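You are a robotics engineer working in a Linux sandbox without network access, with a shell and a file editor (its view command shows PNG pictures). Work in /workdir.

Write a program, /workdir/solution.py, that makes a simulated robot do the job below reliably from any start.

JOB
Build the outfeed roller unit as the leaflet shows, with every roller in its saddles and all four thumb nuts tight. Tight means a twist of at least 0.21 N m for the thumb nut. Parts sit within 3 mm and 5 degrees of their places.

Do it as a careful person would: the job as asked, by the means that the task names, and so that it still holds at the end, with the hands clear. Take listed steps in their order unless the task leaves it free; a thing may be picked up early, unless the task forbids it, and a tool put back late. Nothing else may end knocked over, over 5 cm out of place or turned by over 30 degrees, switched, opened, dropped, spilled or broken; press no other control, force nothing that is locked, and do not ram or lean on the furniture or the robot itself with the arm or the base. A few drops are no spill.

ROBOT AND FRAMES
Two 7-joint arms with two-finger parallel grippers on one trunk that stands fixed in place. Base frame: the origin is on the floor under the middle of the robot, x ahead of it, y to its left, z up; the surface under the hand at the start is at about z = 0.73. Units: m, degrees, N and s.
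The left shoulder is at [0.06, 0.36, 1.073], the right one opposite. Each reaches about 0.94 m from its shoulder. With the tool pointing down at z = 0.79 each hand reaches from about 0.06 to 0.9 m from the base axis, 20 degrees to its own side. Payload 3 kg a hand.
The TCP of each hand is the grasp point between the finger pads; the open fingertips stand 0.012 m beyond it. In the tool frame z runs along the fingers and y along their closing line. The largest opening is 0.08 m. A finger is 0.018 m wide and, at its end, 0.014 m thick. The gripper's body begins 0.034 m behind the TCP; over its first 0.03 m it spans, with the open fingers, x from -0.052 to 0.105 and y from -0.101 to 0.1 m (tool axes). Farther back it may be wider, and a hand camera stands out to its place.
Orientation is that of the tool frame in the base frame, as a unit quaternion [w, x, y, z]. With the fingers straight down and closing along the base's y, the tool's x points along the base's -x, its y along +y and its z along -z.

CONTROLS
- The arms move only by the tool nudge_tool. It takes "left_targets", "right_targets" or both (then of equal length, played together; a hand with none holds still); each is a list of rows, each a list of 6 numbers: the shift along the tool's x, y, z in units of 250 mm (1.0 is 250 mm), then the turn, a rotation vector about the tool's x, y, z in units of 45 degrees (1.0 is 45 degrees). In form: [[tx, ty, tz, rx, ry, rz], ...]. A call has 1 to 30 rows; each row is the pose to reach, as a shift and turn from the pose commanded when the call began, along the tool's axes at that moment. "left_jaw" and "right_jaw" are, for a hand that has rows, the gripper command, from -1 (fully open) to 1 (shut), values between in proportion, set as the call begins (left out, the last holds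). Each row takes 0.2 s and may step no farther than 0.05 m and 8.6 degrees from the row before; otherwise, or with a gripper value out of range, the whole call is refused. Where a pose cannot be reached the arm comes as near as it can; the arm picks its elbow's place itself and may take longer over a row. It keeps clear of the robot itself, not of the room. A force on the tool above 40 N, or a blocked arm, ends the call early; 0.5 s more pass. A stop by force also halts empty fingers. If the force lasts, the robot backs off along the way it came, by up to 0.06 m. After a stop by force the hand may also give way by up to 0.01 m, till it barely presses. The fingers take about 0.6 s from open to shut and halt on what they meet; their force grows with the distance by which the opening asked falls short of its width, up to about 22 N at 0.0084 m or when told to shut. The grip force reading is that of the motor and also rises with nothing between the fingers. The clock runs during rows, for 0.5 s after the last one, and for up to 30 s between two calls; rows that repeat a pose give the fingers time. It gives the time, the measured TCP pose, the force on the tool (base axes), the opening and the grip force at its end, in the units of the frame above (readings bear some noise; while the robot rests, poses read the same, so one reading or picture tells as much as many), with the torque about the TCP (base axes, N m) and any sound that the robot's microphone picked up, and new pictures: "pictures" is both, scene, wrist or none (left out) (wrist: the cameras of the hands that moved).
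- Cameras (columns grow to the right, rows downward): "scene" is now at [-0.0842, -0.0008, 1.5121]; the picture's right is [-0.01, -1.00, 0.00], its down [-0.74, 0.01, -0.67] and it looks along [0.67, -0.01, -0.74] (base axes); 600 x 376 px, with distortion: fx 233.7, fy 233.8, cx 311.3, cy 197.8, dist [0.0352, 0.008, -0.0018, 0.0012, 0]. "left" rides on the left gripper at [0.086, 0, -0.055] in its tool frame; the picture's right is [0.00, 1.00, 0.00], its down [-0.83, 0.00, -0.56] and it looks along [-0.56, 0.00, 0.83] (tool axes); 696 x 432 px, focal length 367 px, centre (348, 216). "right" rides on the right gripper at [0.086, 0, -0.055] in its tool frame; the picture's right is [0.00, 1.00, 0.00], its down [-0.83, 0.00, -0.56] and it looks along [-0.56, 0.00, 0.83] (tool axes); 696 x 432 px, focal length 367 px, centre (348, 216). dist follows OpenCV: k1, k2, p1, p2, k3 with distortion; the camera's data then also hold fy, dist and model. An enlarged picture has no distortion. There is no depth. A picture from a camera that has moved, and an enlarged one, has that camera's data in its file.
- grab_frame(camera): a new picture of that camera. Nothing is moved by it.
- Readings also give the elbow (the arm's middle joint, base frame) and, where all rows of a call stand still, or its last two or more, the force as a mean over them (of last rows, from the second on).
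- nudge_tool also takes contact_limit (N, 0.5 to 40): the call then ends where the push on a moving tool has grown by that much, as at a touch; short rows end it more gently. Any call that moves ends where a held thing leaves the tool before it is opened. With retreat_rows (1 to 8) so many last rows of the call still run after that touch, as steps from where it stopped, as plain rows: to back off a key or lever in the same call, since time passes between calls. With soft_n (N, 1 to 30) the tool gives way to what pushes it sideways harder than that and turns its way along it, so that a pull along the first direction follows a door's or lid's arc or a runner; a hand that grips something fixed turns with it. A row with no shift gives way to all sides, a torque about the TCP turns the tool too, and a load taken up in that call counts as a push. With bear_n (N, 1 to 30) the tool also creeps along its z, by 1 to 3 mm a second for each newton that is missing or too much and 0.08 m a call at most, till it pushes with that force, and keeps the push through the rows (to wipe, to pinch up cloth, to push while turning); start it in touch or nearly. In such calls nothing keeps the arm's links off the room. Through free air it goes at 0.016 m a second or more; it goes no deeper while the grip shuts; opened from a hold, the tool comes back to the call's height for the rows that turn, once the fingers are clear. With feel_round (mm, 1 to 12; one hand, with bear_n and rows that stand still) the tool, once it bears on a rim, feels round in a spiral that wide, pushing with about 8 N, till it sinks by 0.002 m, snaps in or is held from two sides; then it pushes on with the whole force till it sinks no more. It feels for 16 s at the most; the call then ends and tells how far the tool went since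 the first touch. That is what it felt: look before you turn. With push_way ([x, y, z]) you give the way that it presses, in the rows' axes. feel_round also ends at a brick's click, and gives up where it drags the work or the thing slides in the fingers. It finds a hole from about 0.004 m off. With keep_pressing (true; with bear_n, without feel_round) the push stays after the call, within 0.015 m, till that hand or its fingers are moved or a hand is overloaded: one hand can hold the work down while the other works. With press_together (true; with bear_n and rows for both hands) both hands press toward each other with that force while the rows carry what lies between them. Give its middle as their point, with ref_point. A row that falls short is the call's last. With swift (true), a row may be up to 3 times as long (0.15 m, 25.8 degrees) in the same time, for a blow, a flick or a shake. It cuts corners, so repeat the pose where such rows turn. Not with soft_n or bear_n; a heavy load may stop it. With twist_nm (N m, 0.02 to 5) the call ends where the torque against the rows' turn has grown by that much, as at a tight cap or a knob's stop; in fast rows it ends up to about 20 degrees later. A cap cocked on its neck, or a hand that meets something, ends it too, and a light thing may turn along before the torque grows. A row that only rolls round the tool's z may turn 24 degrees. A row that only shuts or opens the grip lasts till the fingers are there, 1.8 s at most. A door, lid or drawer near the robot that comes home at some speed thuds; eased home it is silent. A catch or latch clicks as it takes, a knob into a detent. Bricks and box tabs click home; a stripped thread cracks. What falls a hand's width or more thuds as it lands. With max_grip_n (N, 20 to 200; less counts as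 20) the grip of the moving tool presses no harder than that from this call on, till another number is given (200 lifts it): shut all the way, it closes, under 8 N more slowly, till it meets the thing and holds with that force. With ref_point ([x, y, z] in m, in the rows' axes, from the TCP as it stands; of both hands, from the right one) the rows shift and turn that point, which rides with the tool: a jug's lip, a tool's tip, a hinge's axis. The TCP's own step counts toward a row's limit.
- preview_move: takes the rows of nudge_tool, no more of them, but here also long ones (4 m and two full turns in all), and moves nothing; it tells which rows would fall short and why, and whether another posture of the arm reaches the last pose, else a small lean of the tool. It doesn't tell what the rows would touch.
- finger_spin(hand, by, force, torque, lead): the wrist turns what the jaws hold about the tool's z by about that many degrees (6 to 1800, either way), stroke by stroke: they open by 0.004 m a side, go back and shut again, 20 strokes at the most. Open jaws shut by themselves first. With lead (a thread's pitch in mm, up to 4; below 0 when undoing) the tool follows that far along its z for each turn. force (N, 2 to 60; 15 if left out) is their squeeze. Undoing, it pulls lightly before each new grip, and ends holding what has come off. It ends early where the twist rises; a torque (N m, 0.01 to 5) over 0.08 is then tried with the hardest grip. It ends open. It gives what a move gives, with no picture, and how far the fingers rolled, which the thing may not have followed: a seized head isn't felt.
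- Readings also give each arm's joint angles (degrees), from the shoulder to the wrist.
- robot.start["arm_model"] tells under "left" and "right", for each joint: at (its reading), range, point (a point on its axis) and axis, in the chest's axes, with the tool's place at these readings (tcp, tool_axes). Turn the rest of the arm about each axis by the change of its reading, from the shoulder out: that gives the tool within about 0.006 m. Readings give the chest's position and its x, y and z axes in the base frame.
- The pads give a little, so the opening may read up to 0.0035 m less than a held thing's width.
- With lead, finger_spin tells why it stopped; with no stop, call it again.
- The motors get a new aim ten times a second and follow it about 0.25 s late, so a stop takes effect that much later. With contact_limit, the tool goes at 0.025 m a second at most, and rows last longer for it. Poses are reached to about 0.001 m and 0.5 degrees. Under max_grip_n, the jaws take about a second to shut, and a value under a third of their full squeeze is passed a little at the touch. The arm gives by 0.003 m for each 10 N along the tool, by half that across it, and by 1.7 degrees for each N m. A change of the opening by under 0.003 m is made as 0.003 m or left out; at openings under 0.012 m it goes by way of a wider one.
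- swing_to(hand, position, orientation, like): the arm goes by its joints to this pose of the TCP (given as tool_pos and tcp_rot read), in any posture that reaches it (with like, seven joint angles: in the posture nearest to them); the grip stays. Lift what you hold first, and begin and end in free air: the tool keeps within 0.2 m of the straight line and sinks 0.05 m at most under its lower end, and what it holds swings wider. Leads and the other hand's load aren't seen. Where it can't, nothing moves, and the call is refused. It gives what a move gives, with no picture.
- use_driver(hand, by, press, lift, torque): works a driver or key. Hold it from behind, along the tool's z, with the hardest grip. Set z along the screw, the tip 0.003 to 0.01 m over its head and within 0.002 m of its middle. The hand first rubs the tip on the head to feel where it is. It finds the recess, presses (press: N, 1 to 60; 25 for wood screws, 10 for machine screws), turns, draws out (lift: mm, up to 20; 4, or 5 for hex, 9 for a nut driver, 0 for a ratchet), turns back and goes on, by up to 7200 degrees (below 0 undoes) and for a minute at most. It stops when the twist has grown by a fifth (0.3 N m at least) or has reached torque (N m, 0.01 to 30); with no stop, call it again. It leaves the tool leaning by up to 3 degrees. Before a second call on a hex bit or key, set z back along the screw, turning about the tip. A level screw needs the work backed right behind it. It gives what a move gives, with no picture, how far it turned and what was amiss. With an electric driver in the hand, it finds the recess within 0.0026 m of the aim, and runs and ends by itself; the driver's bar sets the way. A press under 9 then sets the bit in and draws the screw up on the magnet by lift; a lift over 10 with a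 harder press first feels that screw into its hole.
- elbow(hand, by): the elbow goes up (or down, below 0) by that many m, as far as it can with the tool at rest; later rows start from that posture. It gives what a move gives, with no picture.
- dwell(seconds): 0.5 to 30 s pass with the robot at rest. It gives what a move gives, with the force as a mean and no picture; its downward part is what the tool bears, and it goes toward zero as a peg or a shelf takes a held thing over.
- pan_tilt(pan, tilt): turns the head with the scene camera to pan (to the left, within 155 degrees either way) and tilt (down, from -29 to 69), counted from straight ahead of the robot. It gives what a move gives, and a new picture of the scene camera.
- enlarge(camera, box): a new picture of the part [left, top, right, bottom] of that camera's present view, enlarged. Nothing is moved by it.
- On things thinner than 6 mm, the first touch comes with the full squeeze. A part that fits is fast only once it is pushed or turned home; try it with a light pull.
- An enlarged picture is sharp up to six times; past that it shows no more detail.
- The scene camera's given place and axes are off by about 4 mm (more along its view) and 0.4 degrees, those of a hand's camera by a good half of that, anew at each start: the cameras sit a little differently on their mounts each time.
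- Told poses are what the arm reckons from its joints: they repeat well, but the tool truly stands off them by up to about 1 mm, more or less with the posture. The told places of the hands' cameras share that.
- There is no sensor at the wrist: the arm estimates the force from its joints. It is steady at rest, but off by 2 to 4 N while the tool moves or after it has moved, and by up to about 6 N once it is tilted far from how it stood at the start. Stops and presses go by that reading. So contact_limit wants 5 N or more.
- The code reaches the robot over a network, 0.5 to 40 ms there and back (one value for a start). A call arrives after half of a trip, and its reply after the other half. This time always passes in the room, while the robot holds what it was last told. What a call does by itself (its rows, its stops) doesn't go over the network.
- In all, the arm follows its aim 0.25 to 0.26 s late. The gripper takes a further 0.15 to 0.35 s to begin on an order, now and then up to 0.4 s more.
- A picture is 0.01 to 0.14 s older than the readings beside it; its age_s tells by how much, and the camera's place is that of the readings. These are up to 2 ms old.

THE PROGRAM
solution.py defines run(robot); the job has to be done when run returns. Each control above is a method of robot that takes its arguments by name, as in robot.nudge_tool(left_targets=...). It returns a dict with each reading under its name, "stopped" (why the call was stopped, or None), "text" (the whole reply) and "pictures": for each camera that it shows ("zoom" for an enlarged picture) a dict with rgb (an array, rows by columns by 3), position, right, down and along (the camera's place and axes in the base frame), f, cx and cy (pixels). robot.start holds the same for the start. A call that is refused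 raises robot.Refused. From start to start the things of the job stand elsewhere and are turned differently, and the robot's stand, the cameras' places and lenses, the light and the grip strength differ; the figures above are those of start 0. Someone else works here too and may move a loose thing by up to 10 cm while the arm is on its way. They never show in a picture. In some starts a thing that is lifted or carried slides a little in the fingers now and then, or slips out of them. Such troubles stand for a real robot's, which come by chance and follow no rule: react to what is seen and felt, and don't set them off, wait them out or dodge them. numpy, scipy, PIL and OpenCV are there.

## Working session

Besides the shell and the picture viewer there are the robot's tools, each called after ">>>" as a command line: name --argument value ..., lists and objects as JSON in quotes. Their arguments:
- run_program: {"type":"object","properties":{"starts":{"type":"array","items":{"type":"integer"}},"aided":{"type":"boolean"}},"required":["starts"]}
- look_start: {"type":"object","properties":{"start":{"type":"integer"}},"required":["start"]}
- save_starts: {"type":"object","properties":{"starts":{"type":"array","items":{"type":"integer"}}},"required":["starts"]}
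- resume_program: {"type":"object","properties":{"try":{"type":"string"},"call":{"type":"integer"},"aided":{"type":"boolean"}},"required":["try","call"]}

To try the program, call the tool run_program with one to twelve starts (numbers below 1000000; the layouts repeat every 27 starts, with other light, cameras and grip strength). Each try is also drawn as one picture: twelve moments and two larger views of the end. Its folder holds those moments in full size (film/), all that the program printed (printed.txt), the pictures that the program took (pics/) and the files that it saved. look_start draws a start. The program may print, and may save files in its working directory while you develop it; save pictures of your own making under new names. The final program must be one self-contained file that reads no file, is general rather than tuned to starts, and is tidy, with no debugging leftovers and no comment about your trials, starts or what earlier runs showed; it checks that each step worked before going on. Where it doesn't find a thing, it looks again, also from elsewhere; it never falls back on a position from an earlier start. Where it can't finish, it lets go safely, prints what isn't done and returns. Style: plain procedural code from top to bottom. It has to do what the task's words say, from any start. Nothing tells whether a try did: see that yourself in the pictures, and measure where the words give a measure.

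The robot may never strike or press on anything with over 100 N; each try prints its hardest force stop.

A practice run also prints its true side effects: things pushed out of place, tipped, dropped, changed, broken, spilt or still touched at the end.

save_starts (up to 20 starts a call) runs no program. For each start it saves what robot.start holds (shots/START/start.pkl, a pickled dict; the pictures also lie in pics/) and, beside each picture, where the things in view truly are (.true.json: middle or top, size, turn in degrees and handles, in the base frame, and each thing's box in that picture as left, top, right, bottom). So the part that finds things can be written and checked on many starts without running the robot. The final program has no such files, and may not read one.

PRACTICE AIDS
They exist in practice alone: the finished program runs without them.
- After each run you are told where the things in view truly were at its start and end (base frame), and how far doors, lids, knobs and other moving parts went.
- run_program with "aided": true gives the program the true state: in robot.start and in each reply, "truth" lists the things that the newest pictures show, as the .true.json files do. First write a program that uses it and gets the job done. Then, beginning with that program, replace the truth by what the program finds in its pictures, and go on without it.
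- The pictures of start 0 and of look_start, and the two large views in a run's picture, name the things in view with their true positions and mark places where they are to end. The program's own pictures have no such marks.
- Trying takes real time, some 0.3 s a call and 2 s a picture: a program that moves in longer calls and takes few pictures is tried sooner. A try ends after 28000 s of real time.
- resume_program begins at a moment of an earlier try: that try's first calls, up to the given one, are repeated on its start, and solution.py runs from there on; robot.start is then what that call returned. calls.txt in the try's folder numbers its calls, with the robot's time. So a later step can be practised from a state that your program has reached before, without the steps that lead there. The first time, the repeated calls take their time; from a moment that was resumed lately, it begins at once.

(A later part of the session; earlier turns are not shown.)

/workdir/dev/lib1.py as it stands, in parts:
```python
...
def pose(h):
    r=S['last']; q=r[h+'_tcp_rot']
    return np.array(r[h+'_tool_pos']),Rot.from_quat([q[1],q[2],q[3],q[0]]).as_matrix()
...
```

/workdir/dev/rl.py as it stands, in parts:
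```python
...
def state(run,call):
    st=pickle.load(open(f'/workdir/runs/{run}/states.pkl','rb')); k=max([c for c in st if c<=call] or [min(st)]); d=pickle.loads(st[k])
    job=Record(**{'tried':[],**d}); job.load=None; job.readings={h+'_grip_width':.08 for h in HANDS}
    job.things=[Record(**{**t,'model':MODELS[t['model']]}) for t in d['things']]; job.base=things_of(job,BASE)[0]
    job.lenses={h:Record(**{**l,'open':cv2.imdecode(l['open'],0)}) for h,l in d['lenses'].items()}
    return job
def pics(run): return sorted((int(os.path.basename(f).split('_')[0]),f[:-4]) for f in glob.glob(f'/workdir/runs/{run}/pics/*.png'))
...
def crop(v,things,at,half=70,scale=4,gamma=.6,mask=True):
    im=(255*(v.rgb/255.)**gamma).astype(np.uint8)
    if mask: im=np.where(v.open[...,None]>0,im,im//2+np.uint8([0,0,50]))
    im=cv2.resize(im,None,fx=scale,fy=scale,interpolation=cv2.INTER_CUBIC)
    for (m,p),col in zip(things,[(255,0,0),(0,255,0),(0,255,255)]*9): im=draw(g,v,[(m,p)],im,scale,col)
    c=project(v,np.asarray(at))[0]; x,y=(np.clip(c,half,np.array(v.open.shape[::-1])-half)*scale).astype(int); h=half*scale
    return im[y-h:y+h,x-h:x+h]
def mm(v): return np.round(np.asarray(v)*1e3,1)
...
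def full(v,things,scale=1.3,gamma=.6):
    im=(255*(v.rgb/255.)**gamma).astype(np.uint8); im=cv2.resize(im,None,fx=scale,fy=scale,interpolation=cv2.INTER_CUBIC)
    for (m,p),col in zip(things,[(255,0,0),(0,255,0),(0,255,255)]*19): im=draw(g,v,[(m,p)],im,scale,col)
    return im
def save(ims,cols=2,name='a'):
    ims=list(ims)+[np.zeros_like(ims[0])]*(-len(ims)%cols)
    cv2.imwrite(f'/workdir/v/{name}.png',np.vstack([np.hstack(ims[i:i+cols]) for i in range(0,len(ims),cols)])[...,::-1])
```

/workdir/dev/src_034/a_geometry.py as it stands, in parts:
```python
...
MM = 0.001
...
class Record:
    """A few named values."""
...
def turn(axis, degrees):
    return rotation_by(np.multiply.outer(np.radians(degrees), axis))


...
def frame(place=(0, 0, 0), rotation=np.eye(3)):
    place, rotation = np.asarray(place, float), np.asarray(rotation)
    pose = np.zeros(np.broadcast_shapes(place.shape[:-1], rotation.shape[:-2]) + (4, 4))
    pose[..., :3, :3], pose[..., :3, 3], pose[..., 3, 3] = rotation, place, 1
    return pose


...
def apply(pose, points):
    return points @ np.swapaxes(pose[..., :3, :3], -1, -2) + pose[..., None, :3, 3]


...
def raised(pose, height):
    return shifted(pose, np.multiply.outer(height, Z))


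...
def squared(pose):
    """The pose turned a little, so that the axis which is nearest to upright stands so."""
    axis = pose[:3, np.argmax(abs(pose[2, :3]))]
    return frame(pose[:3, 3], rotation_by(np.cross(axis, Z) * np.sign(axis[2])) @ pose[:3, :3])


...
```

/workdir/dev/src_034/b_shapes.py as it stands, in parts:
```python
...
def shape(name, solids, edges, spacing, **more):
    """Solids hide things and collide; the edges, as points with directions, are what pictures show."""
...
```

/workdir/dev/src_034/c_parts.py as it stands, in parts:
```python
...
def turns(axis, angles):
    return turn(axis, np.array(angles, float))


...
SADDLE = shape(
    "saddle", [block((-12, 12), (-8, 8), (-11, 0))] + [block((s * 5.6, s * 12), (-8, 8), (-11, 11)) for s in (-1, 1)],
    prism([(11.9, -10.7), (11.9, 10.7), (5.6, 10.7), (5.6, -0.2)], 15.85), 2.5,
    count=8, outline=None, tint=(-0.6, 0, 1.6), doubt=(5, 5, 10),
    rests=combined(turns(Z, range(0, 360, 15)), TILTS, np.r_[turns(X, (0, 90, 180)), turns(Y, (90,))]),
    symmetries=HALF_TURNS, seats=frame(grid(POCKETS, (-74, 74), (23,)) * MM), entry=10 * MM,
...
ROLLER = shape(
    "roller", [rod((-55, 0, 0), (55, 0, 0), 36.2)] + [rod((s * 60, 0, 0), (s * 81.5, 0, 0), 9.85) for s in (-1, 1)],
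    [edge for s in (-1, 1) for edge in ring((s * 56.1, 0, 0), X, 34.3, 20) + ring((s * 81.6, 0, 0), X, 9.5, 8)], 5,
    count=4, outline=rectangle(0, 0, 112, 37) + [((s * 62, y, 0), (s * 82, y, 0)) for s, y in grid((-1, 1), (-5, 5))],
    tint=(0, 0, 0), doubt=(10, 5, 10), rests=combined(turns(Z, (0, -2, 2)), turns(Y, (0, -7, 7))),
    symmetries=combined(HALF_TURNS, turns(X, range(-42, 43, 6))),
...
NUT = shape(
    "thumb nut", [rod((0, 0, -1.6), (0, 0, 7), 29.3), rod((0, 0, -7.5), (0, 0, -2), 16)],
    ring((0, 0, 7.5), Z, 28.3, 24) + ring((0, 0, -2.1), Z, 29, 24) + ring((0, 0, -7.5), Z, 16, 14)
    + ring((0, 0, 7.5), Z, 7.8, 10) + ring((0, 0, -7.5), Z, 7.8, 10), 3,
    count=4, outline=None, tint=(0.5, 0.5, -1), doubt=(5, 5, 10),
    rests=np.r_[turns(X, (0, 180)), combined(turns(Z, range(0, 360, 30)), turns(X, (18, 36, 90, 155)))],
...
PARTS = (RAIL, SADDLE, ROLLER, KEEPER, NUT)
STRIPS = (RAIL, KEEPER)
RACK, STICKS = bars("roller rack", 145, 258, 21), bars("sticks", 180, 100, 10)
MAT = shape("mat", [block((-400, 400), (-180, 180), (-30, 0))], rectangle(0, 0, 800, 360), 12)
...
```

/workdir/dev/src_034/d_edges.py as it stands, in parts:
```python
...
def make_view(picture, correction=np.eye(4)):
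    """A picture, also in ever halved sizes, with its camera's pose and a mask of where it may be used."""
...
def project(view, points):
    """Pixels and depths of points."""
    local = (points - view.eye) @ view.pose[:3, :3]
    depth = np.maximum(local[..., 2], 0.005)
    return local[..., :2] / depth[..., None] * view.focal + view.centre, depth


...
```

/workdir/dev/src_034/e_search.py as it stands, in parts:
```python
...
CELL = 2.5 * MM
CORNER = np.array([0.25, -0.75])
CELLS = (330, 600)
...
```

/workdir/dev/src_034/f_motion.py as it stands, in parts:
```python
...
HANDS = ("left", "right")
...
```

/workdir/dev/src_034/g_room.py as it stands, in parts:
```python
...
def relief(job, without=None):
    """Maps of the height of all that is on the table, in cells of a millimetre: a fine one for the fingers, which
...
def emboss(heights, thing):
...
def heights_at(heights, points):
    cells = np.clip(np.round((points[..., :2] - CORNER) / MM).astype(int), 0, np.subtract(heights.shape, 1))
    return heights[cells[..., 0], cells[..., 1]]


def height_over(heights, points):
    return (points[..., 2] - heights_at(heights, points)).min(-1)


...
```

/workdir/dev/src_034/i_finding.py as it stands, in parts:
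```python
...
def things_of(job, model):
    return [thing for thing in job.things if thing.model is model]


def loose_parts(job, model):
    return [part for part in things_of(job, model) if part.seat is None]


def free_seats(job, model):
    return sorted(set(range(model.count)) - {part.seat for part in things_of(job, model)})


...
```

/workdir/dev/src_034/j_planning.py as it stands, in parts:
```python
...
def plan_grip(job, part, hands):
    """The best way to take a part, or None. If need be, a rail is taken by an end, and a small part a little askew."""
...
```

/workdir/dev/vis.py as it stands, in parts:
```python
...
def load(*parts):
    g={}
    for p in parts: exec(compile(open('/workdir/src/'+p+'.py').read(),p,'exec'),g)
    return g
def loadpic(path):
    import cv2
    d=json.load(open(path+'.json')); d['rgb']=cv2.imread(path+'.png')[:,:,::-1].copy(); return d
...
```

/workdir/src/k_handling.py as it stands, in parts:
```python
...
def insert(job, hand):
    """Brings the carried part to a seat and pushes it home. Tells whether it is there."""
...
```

View /workdir/runs/034_start24/film.png

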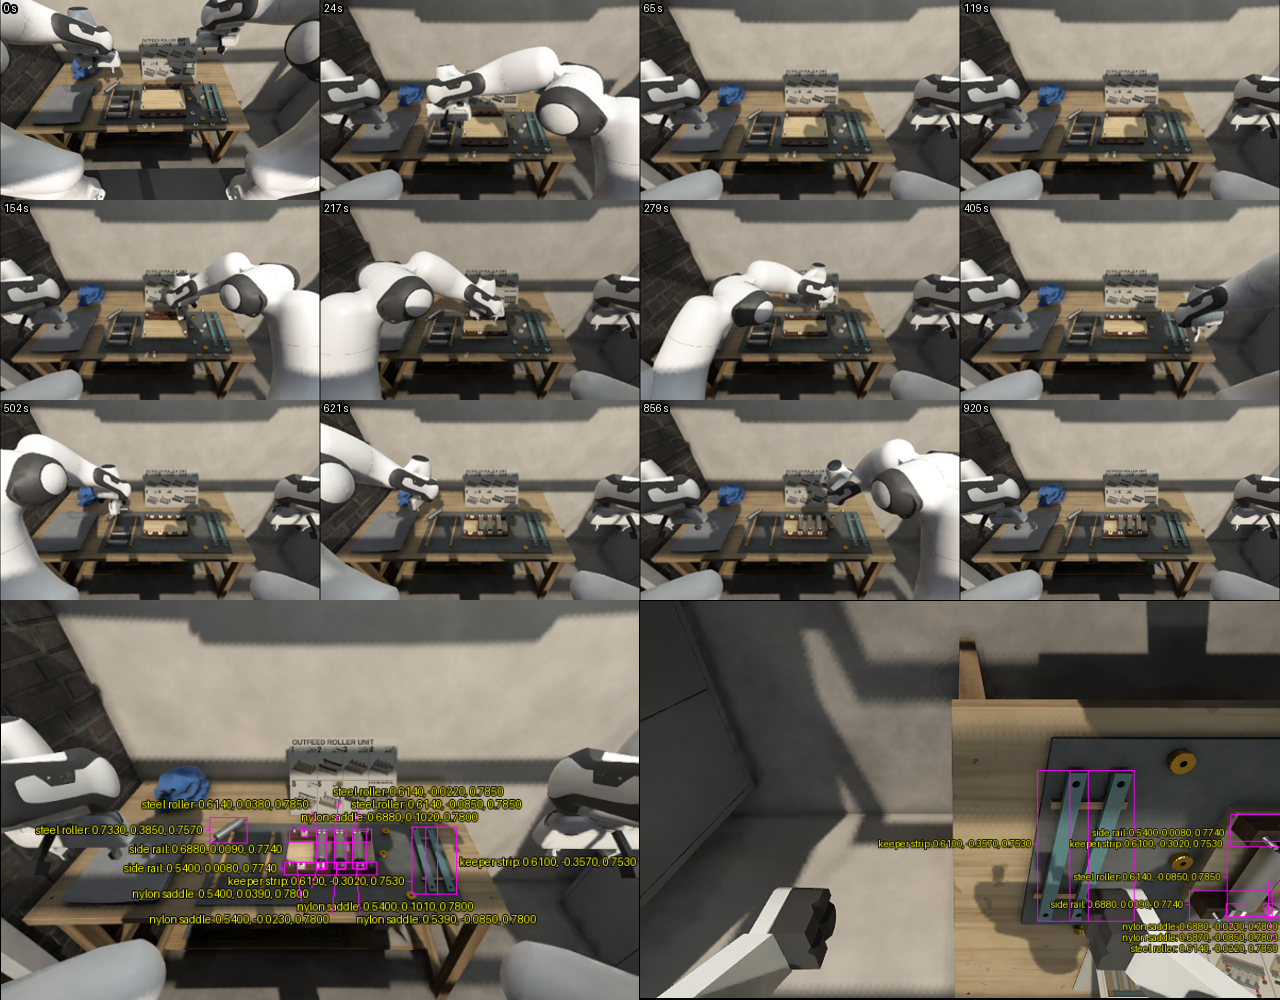

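```bash
cd /workdir; cat > /tmp/q.py <<'E'
import sys; sys.path.insert(0,'/workdir/dev')
from rl import *
ims=[]
for run,c in (('034_start14',624),('034_start24',552)):
    job=state(run,c); part=loose_parts(job,ROLLER)[0]; rack=things_of(job,RACK)[0]
    print(mm(part.pose[:3,3]),part.pose[:3,0],mm(rack.pose[:3,3]),rack.pose[:3,0],mm(things_of(job,MAT)[0].pose[:3,3]))
    best=[]
    for n,f in pics(run)[-120:]:
        if not f.endswith('zoom'): continue
        v=make_view(loadpic(f)); px=project(v,part.pose[:3,3])[0]
        if np.all(px>110) and np.all(px<np.array(v.open.shape[::-1])-110): best.append((np.linalg.norm((v.eye-part.pose[:3,3])[:2]),f))
    for d,f in sorted(best)[:1]:
        p=loadpic(f); v=make_view(p); v.rgb=p['rgb']; ims.append(crop(v,[(ROLLER,part.pose),(RACK,rack.pose)],part.pose[:3,3],200,1.6,mask=False)[:640,:640])
    m=relief(job).fine; i,j=((part.pose[:2,3]-CORNER)/MM).astype(int)
    h=np.clip((m[i-160:i+160,j-160:j+160]-.73)*4500,0,255).astype(np.uint8)[::-1,::-1]
    ims.append(cv2.resize(np.dstack([h]*3),ims[-1].shape[1::-1],interpolation=cv2.INTER_NEAREST))
save(ims,2)
E
./py /tmp/q.py
```

```text
[739.6 308.8 758.9] [0.22 0.98 0.  ] [589.1 240.3 749.9] [0.01 1.   0.  ] [610.  -40.3 738.9]Traceback (most recent call last):
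  File "/tmp/q.py", line 13, in <module>
    p=loadpic(f); v=make_view(p); v.rgb=p['rgb']; ims.append(crop(v,[(ROLLER,part.pose),(RACK,rack.pose)],part.pose[:3,3],200,1.6,mask=False)[:640,:640])
                                                             ~~~~^^^^^^^^^^^^^^^^^^^^^^^^^^^^^^^^^^^^^^^^^^^^^^^^^^^^^^^^^^^^^^^^^^^^^^^^^^^^
  File "/workdir/dev/rl.py", line 22, in crop
    return im[y-h:y+h,x-h:x+h]
           ~~^^^^^^^^^^^^^^^^^
TypeError: slice indices must be integers or None or have an __index__ method
```

View /workdir/v/a.png

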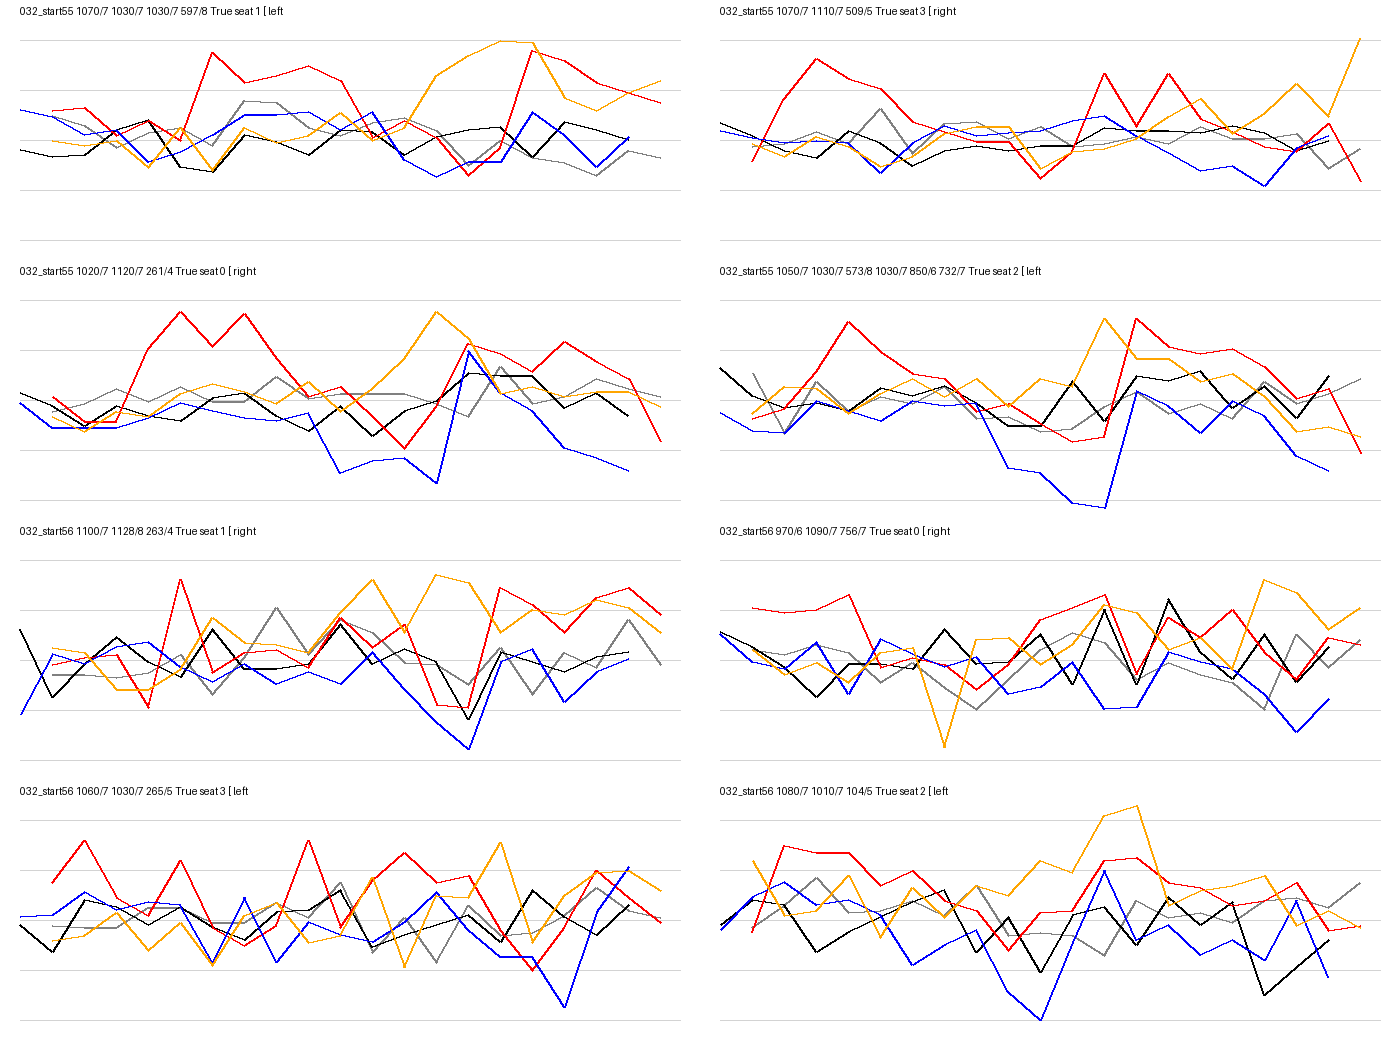

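```bash
cd /workdir; sed -i 's/200,1.6,mask=False)\[:640,:640\]/120,2,mask=False)/' /tmp/q.py; sed -i 's/px>110/px>125/; s/)-110/)-125/' /tmp/q.py; ./py /tmp/q.py
```

```text
[739.6 308.8 758.9] [0.22 0.98 0.  ] [589.1 240.3 749.9] [0.01 1.   0.  ] [610.  -40.3 738.9]
[734.3 385.2 756.2] [-0.81  0.59  0.  ] [591.  289.6 749.7] [-0.  1.  0.] [610.5   9.9 738.8]
```

View /workdir/v/a.png

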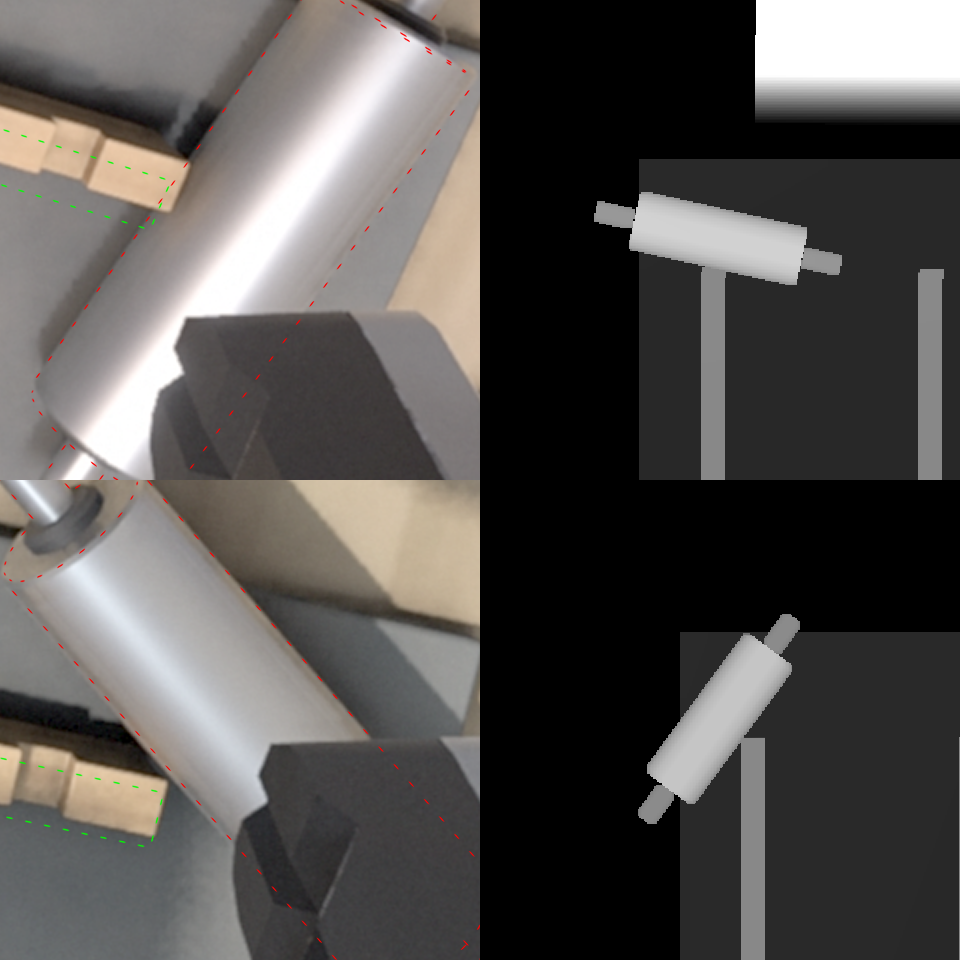

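```bash
cd /workdir; cat > dev/mc.py <<'E'
from rl import *
import time
# ./py dev/mc.py KIND N RUN...   displace one part, as the last of its kind, and plan a grip
model=[m for m in PARTS if sys.argv[1] in m.name][0]; N=int(sys.argv[2]); rng=np.random.default_rng(1); ims=[]; costs=[]
for run in sys.argv[3:]:
    calls=sorted(pickle.load(open(f'/workdir/runs/{run}/states.pkl','rb')))
    for c in calls:
        job=state(run,c)
        if all(not free_seats(job,m) for m in PARTS[:PARTS.index(model)]): break
    things=job.things; job.tried=[]
    for k in range(N):
        loose=[t for t in things if t.model is model and t.seat is None]
        if not loose: break
        for _ in range(200):
            src=loose[rng.integers(len(loose))]; part=Record(**vars(src))
            job.things=[t for t in things if t not in loose]
            a=rng.uniform(0,2*np.pi); r=rng.uniform(.02,.1); yaw=rng.normal(0,8) if model in STRIPS else rng.uniform(0,360)
            R=turn(Z,yaw)@squared(src.pose)[:3,:3]
            if model is SADDLE: R=turn(Z,yaw)@np.r_[turns(X,(0,0,90,180)),turns(Y,(90,))][rng.integers(5)]
            if model is NUT: R=turn(Z,yaw)@turns(X,(0,180))[rng.integers(2)]
            pose=frame(src.pose[:3,3]+r*np.array([np.cos(a),np.sin(a),0]),R)
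            h=np.full(np.round(np.multiply(CELLS,CELL/MM)).astype(int),job.floor,np.float32)
            for t in job.things: emboss(h,t)
            pts=apply(pose,np.r_[model.corners,model.points,.5*model.points]); g_=heights_at(h,pts)
            if np.ptp(g_)>.0095 or abs(heights_at(h,pose[None,:3,3])[0]-g_.max())>.001 or g_.max()>.76: continue
            if np.ptp(g_)>.001 and not model.outline: continue
            part.pose=raised(pose,-height_over(h,pts)); break
        else: continue
        job.things.append(part); t0=time.time()
        plan=plan_grip(job,part,HANDS); costs.append(np.inf if plan is None else plan.cost)
        if plan is None or plan.cost>60:
            print(run,k,mm(part.pose[:3,3]),part.pose[2,:3],costs[-1])
            m=relief(job).fine; i,j=((part.pose[:2,3]-CORNER)/MM).astype(int); s=160 if model.outline else 80
            m=np.pad(m,200); hh=np.clip((m[i+200-s:i+200+s,j+200-s:j+200+s]-.725)*4200,0,255).astype(np.uint8)[::-1,::-1]
            ims.append(cv2.resize(np.dstack([hh]*3),(200,200),interpolation=cv2.INTER_NEAREST))
costs=np.array(costs); print(model.name,len(costs),'none',np.isinf(costs).sum(),'>16',(costs>16).sum(),'>40',(costs>40).sum())
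if ims: save(ims[:21],7,'mc_'+sys.argv[1])
E
R="034_start15 034_start16 034_start17 034_start19 034_start21 034_start23"; (time ./py dev/mc.py roller 25 $R; ./py dev/mc.py keeper 25 $R; ./py dev/mc.py rail 15 $R) > /tmp/m1.txt 2>&1 & (./py dev/mc.py saddle 40 $R; ./py dev/mc.py nut 30 $R) > /tmp/m2.txt 2>&1; wait; cat /tmp/m1.txt /tmp/m2.txt
```

```text
Still running in the background as job /tmp/bash_jobs.1000/ebadce91cd91 (pid 10561).
```

```bash
cd /workdir; python3 dev/brief.py 034_start15 034_start16 034_start17 034_start18 034_start19 034_start20 034_start21 034_start22 034_start23 034_start25 | grep -v "^survey" | grep -v -E "noseat noins:p[0-9]+ down$" | grep -v -E "^c[0-9]+ [a-z]+#?[0-9]? \([-0-9,]+\)( u[-0-9.]+)? [lr] c[0-9.]+ w[0-9+]+ l[0-9]+( S[0-9]| sp[0-9]+)+$" | cut -c1-200
```

```text
## 034_start15 (12 plain) 
c88 rai (855,-90,758) notake:p63
c95 rai#1 (855,-90,757) LOST:p65 notake:p65 +rai searched
c174 rai (582,-89,757) notake:p88
c258 sad (790,-282,752) r c8.3 w24+25 l14 load!w23.1:p116 noins:p116 e(0,0,7) down
c462 sad#1 (706,-57,767) l c7.5 w16+25 l23 load!w15.6:p178 S6
c488 rol (828,152,756) NOGRIP
c494 rol#1 (829,152,755) NOGRIP
c494 rol#2 (829,152,755) NOGRIP
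c574 rol#3 (829,152,756) NOGRIP
c574 rol#4 (829,152,756) NOGRIP
c574 rol#5 (829,152,756) NOGRIP +rol searched
c753 nut (609,-292,747) r c2.3 w29+25 l0 STOP[nudge_tool stopped in row 2 (right hand): the held thing left the] load!w0.0:p288 noins:p288 down +nut searched
c901 nut (548,-354,747) r c2.3 w29+25 l0 STOP[swing_to stopped (right hand): the held thing left the tool; the ] SOUND ['heard: thud'] noins:p323 down +nut searched
c997 nut (898,-369,744) u0.8 r c18.3 w29+25 l20 noseat noins:p346 e(0,1,6) down
c1018 nut#1 (568,189,748) l c4.9 w29+25 l0 sp1040 e(-30,-9,-25) S2 sp1000 e(-40,-12,-32) S2 sp150 S2 S2
The roller unit is built and its thumb nuts are tight.
END real 2553
## 034_start16 (14 plain) 
c88 rai (754,60,755) l c1.6 w26+25 l0 sway S1
c170 sad (619,-151,750) l c2.3 w24+25 l0 e(0,0,9) felt(-4,0,0) S4
c275 sad (636,-363,735) u0.0 r c14.8 w24+25 l30 noseat noins:p123 e(0,0,3) down
c298 sad#1 (575,-184,750) r c4.2 w16+25 l0 e(1,0,12) felt(0,0,-9) S7
c541 nut (674,-120,746) l c4.2 w29+25 l0 noseat noins:p202 STOP[swing_to stopped (left hand): the held thing left the tool; the c] SOUND ['heard: thud'] down +nut searched
The roller unit is built and its thumb nuts are tight.
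END real 2237
## 034_start17 (16 plain) 
c139 sad (438,-103,750) notake:p77
c145 sad#1 (438,-104,748) +sad LOST:p79 notake:p79 searched
c151 sad (477,-24,748) r c2.3 w24+25 l0 e(1,1,9) felt(0,-1,-9) S5
c346 sad (415,-326,740) r c4.7 w16+25 l0 e(0,0,10) felt(-1,0,-9) S0
c417 sad#2 (618,-290,750) r c4.4 w16+25 l0 e(0,0,12) felt(0,0,-9) S1
The roller unit is built and its thumb nuts are tight.
END real 1952
## 034_start18 (14 plain) 
c139 sad (572,-281,750) r c2.4 w24+25 l0 e(0,0,8) felt(0,0,-9) S5
c164 sad (416,-220,746) u0.9 l c3.2 w24+25 l23 e(0,-1,9) felt(-1,0,-9) S3
c247 sad (415,-287,742) r c4.2 w16+25 l0 e(1,0,11) felt(0,-2,-9) S0
c422 rol (553,190,759) l c1.5 w36+25 l0 STOP[nudge_tool stopped in row 3 (left hand): the held thing left the ] e(0,1,-24) noins:p160 down +rol searched
c569 str (608,-457,753) r c2.0 w22+25 l0 STOP[nudge_tool stopped in row 4 (right hand): the held thing left the] noins:p202 down +str searched
The roller unit is built and its thumb nuts are tight.
END real 2168
## 034_start19 (15 plain) 
c369 sad#1 (612,-177,749) r c6.2 w16+25 l23 noseat noins:p150 e(0,0,6) down
c396 sad#2 (727,11,767) r c6.5 w16+25 l15 load!w15.5:p158 S0
c825 nut (904,-156,744) u-0.0 r c33.9 w29+25 l38 noseat noins:p267 REF down
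The roller unit is built and its thumb nuts are tight.
END real 2511
## 034_start20 (15 plain) 
c652 nut#1 (505,236,747) r c2.3 w29+25 l0 sp1070 S1 sp1120 S1 sp940 S1 sp811 e(1,-8,-5) S1 S1
The roller unit is built and its thumb nuts are tight.
END real 2469
## 034_start21 (13 plain) 
c402 sad#1 (552,-49,769) l c4.2 w16+25 l0 S6 +sad searched
c506 sad (366,-233,746) u0.9 l c5.2 w16+25 l24 e(0,-1,12) felt(-1,-1,-9) S7
c638 str (560,-352,752) r c2.0 w22+25 l0 e(1,0,4) go_round e(0,0,6) S1
c684 str (560,-406,753) r c2.1 w22+25 l0 sway S0
The roller unit is built and its thumb nuts are tight.
END real 2485
## 034_start22 (15 plain) 
c115 rai (465,12,756) notake:p72
c119 rai#1 (465,12,757) LOST:p74 notake:p74 searched +rai searched
c296 sad (402,-71,737) u-0.0 r c13.7 w24+25 l45 REF S3
c560 rol (782,380,756) l c1.6 w36+25 l0 STOP[nudge_tool stopped in row 2 (left hand): the held thing left the ] load!w0.0:p232 noins:p232 down +rol searched
c754 nut#1 (614,-184,746) r c2.3 w29+25 l0 STOP[swing_to stopped (right hand): the held thing left the tool; the ] SOUND ['heard: thud'] noins:p284 down +nut searched
c879 nut (746,-193,745) r c2.3 w29+25 l0 STOP[nudge_tool stopped in row 2 (right hand): the held thing left the] load!w9.3:p314 noins:p314 down +nut searched
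c974 nut (666,-351,738) r c9.5 w29+25 l10 STOP[nudge_tool stopped in row 2 (right hand): the held thing left the] load!w17.9:p335 noins:p335 down searched +nut searched
The roller unit is built and its thumb nuts are tight.
END real 2647
## 034_start23 (11 plain) 
c88 rai (804,11,755) l c11.3 w26+25 l30 REF S1
c408 sad (591,-409,741) r c5.0 w16+17 l0 e(1,0,11) felt(-3,-5,0) S7
c524 rol (788,340,756) l c1.6 w36+25 l0 S0 +rol searched
c688 str (659,-356,753) r c2.0 w22+25 l0 sway S1
The roller unit is built and its thumb nuts are tight.
END real 2478
## 034_start25 (17 plain) 
c317 sad (514,-242,750) LOST:p131 notake:p131 +sad searched
The roller unit is built and its thumb nuts are tight.
END real 2258
```

```bash
cd /workdir; cat /tmp/bash_jobs.1000/ebadce91cd91/rc 2>/dev/null; echo ---; tail -30 /tmp/m1.txt; echo ---; tail -30 /tmp/m2.txt; ps aux | grep -E 'mc.py' | head; wc -l src/*.py
```

```text
---

real	1m17.034s
user	1m14.748s
sys	0m4.909s
034_start15 5 [ 733.  -509.4  734.1] [-0. -0.  1.] inf
034_start16 4 [ 528. -363.  733.] [-0.  0.  1.] inf
034_start16 5 [ 611.  -356.9  733. ] [-0.  0.  1.] inf
034_start16 7 [ 606.6 -353.5  733. ] [-0.  0.  1.] inf
034_start16 8 [ 564.3 -360.   733. ] [-0.  0.  1.] inf
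034_start16 9 [ 576.7 -358.4  733. ] [-0.  0.  1.] inf
034_start16 14 [ 621.8 -367.5  733. ] [-0.  0.  1.] inf
034_start17 0 [ 629.7 -465.5  732.4] [-0. -0.  1.] inf
034_start17 8 [ 607.6 -453.8  732.4] [-0. -0.  1.] inf
034_start17 9 [ 628.4 -466.7  732.4] [-0. -0.  1.] inf
034_start17 12 [ 531.6 -454.3  732.4] [-0. -0.  1.] inf
034_start17 24 [ 531.8 -457.2  732.4] [-0. -0.  1.] inf
034_start19 11 [ 705.8 -171.1  743.1] [ 0. -0.  1.] inf
034_start19 19 [ 652.7 -365.4  734.1] [ 0. -0.  1.] inf
034_start21 8 [ 582.1 -479.   733.4] [0. 0. 1.] inf
034_start23 1 [ 633.1 -410.6  733.9] [ 0. -0.  1.] inf
034_start23 3 [ 659.8 -205.9  742.6] [0. 0. 1.] inf
034_start23 4 [ 697.9 -412.3  733.9] [ 0. -0.  1.] inf
034_start23 9 [ 658.3 -414.   733.9] [ 0. -0.  1.] inf
034_start23 15 [ 734.1 -412.7  733.9] [ 0. -0.  1.] inf
034_start23 19 [ 655.1 -202.7  742.6] [0. 0. 1.] inf
034_start23 20 [ 657.8 -208.6  742.6] [0. 0. 1.] inf
034_start23 22 [ 731.7 -415.7  733.9] [ 0. -0.  1.] inf
034_start23 23 [ 642.8 -414.7  733.9] [ 0. -0.  1.] inf
keeper strip 150 none 24 >16 24 >40 24
side rail 90 none 0 >16 0 >40 0
---
saddle 240 none 0 >16 99 >40 2
agent    10624  0.0  0.0   4320  2700 ?        S    04:35   0:00 grep -E mc.py
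   92 src/a_geometry.py
   77 src/b_shapes.py
   99 src/c_parts.py
  186 src/d_edges.py
  190 src/e_search.py
   72 src/f_motion.py
  164 src/g_room.py
  105 src/h_looking.py
  204 src/i_finding.py
  146 src/j_planning.py
  274 src/k_handling.py
   82 src/l_job.py
 1691 total
```

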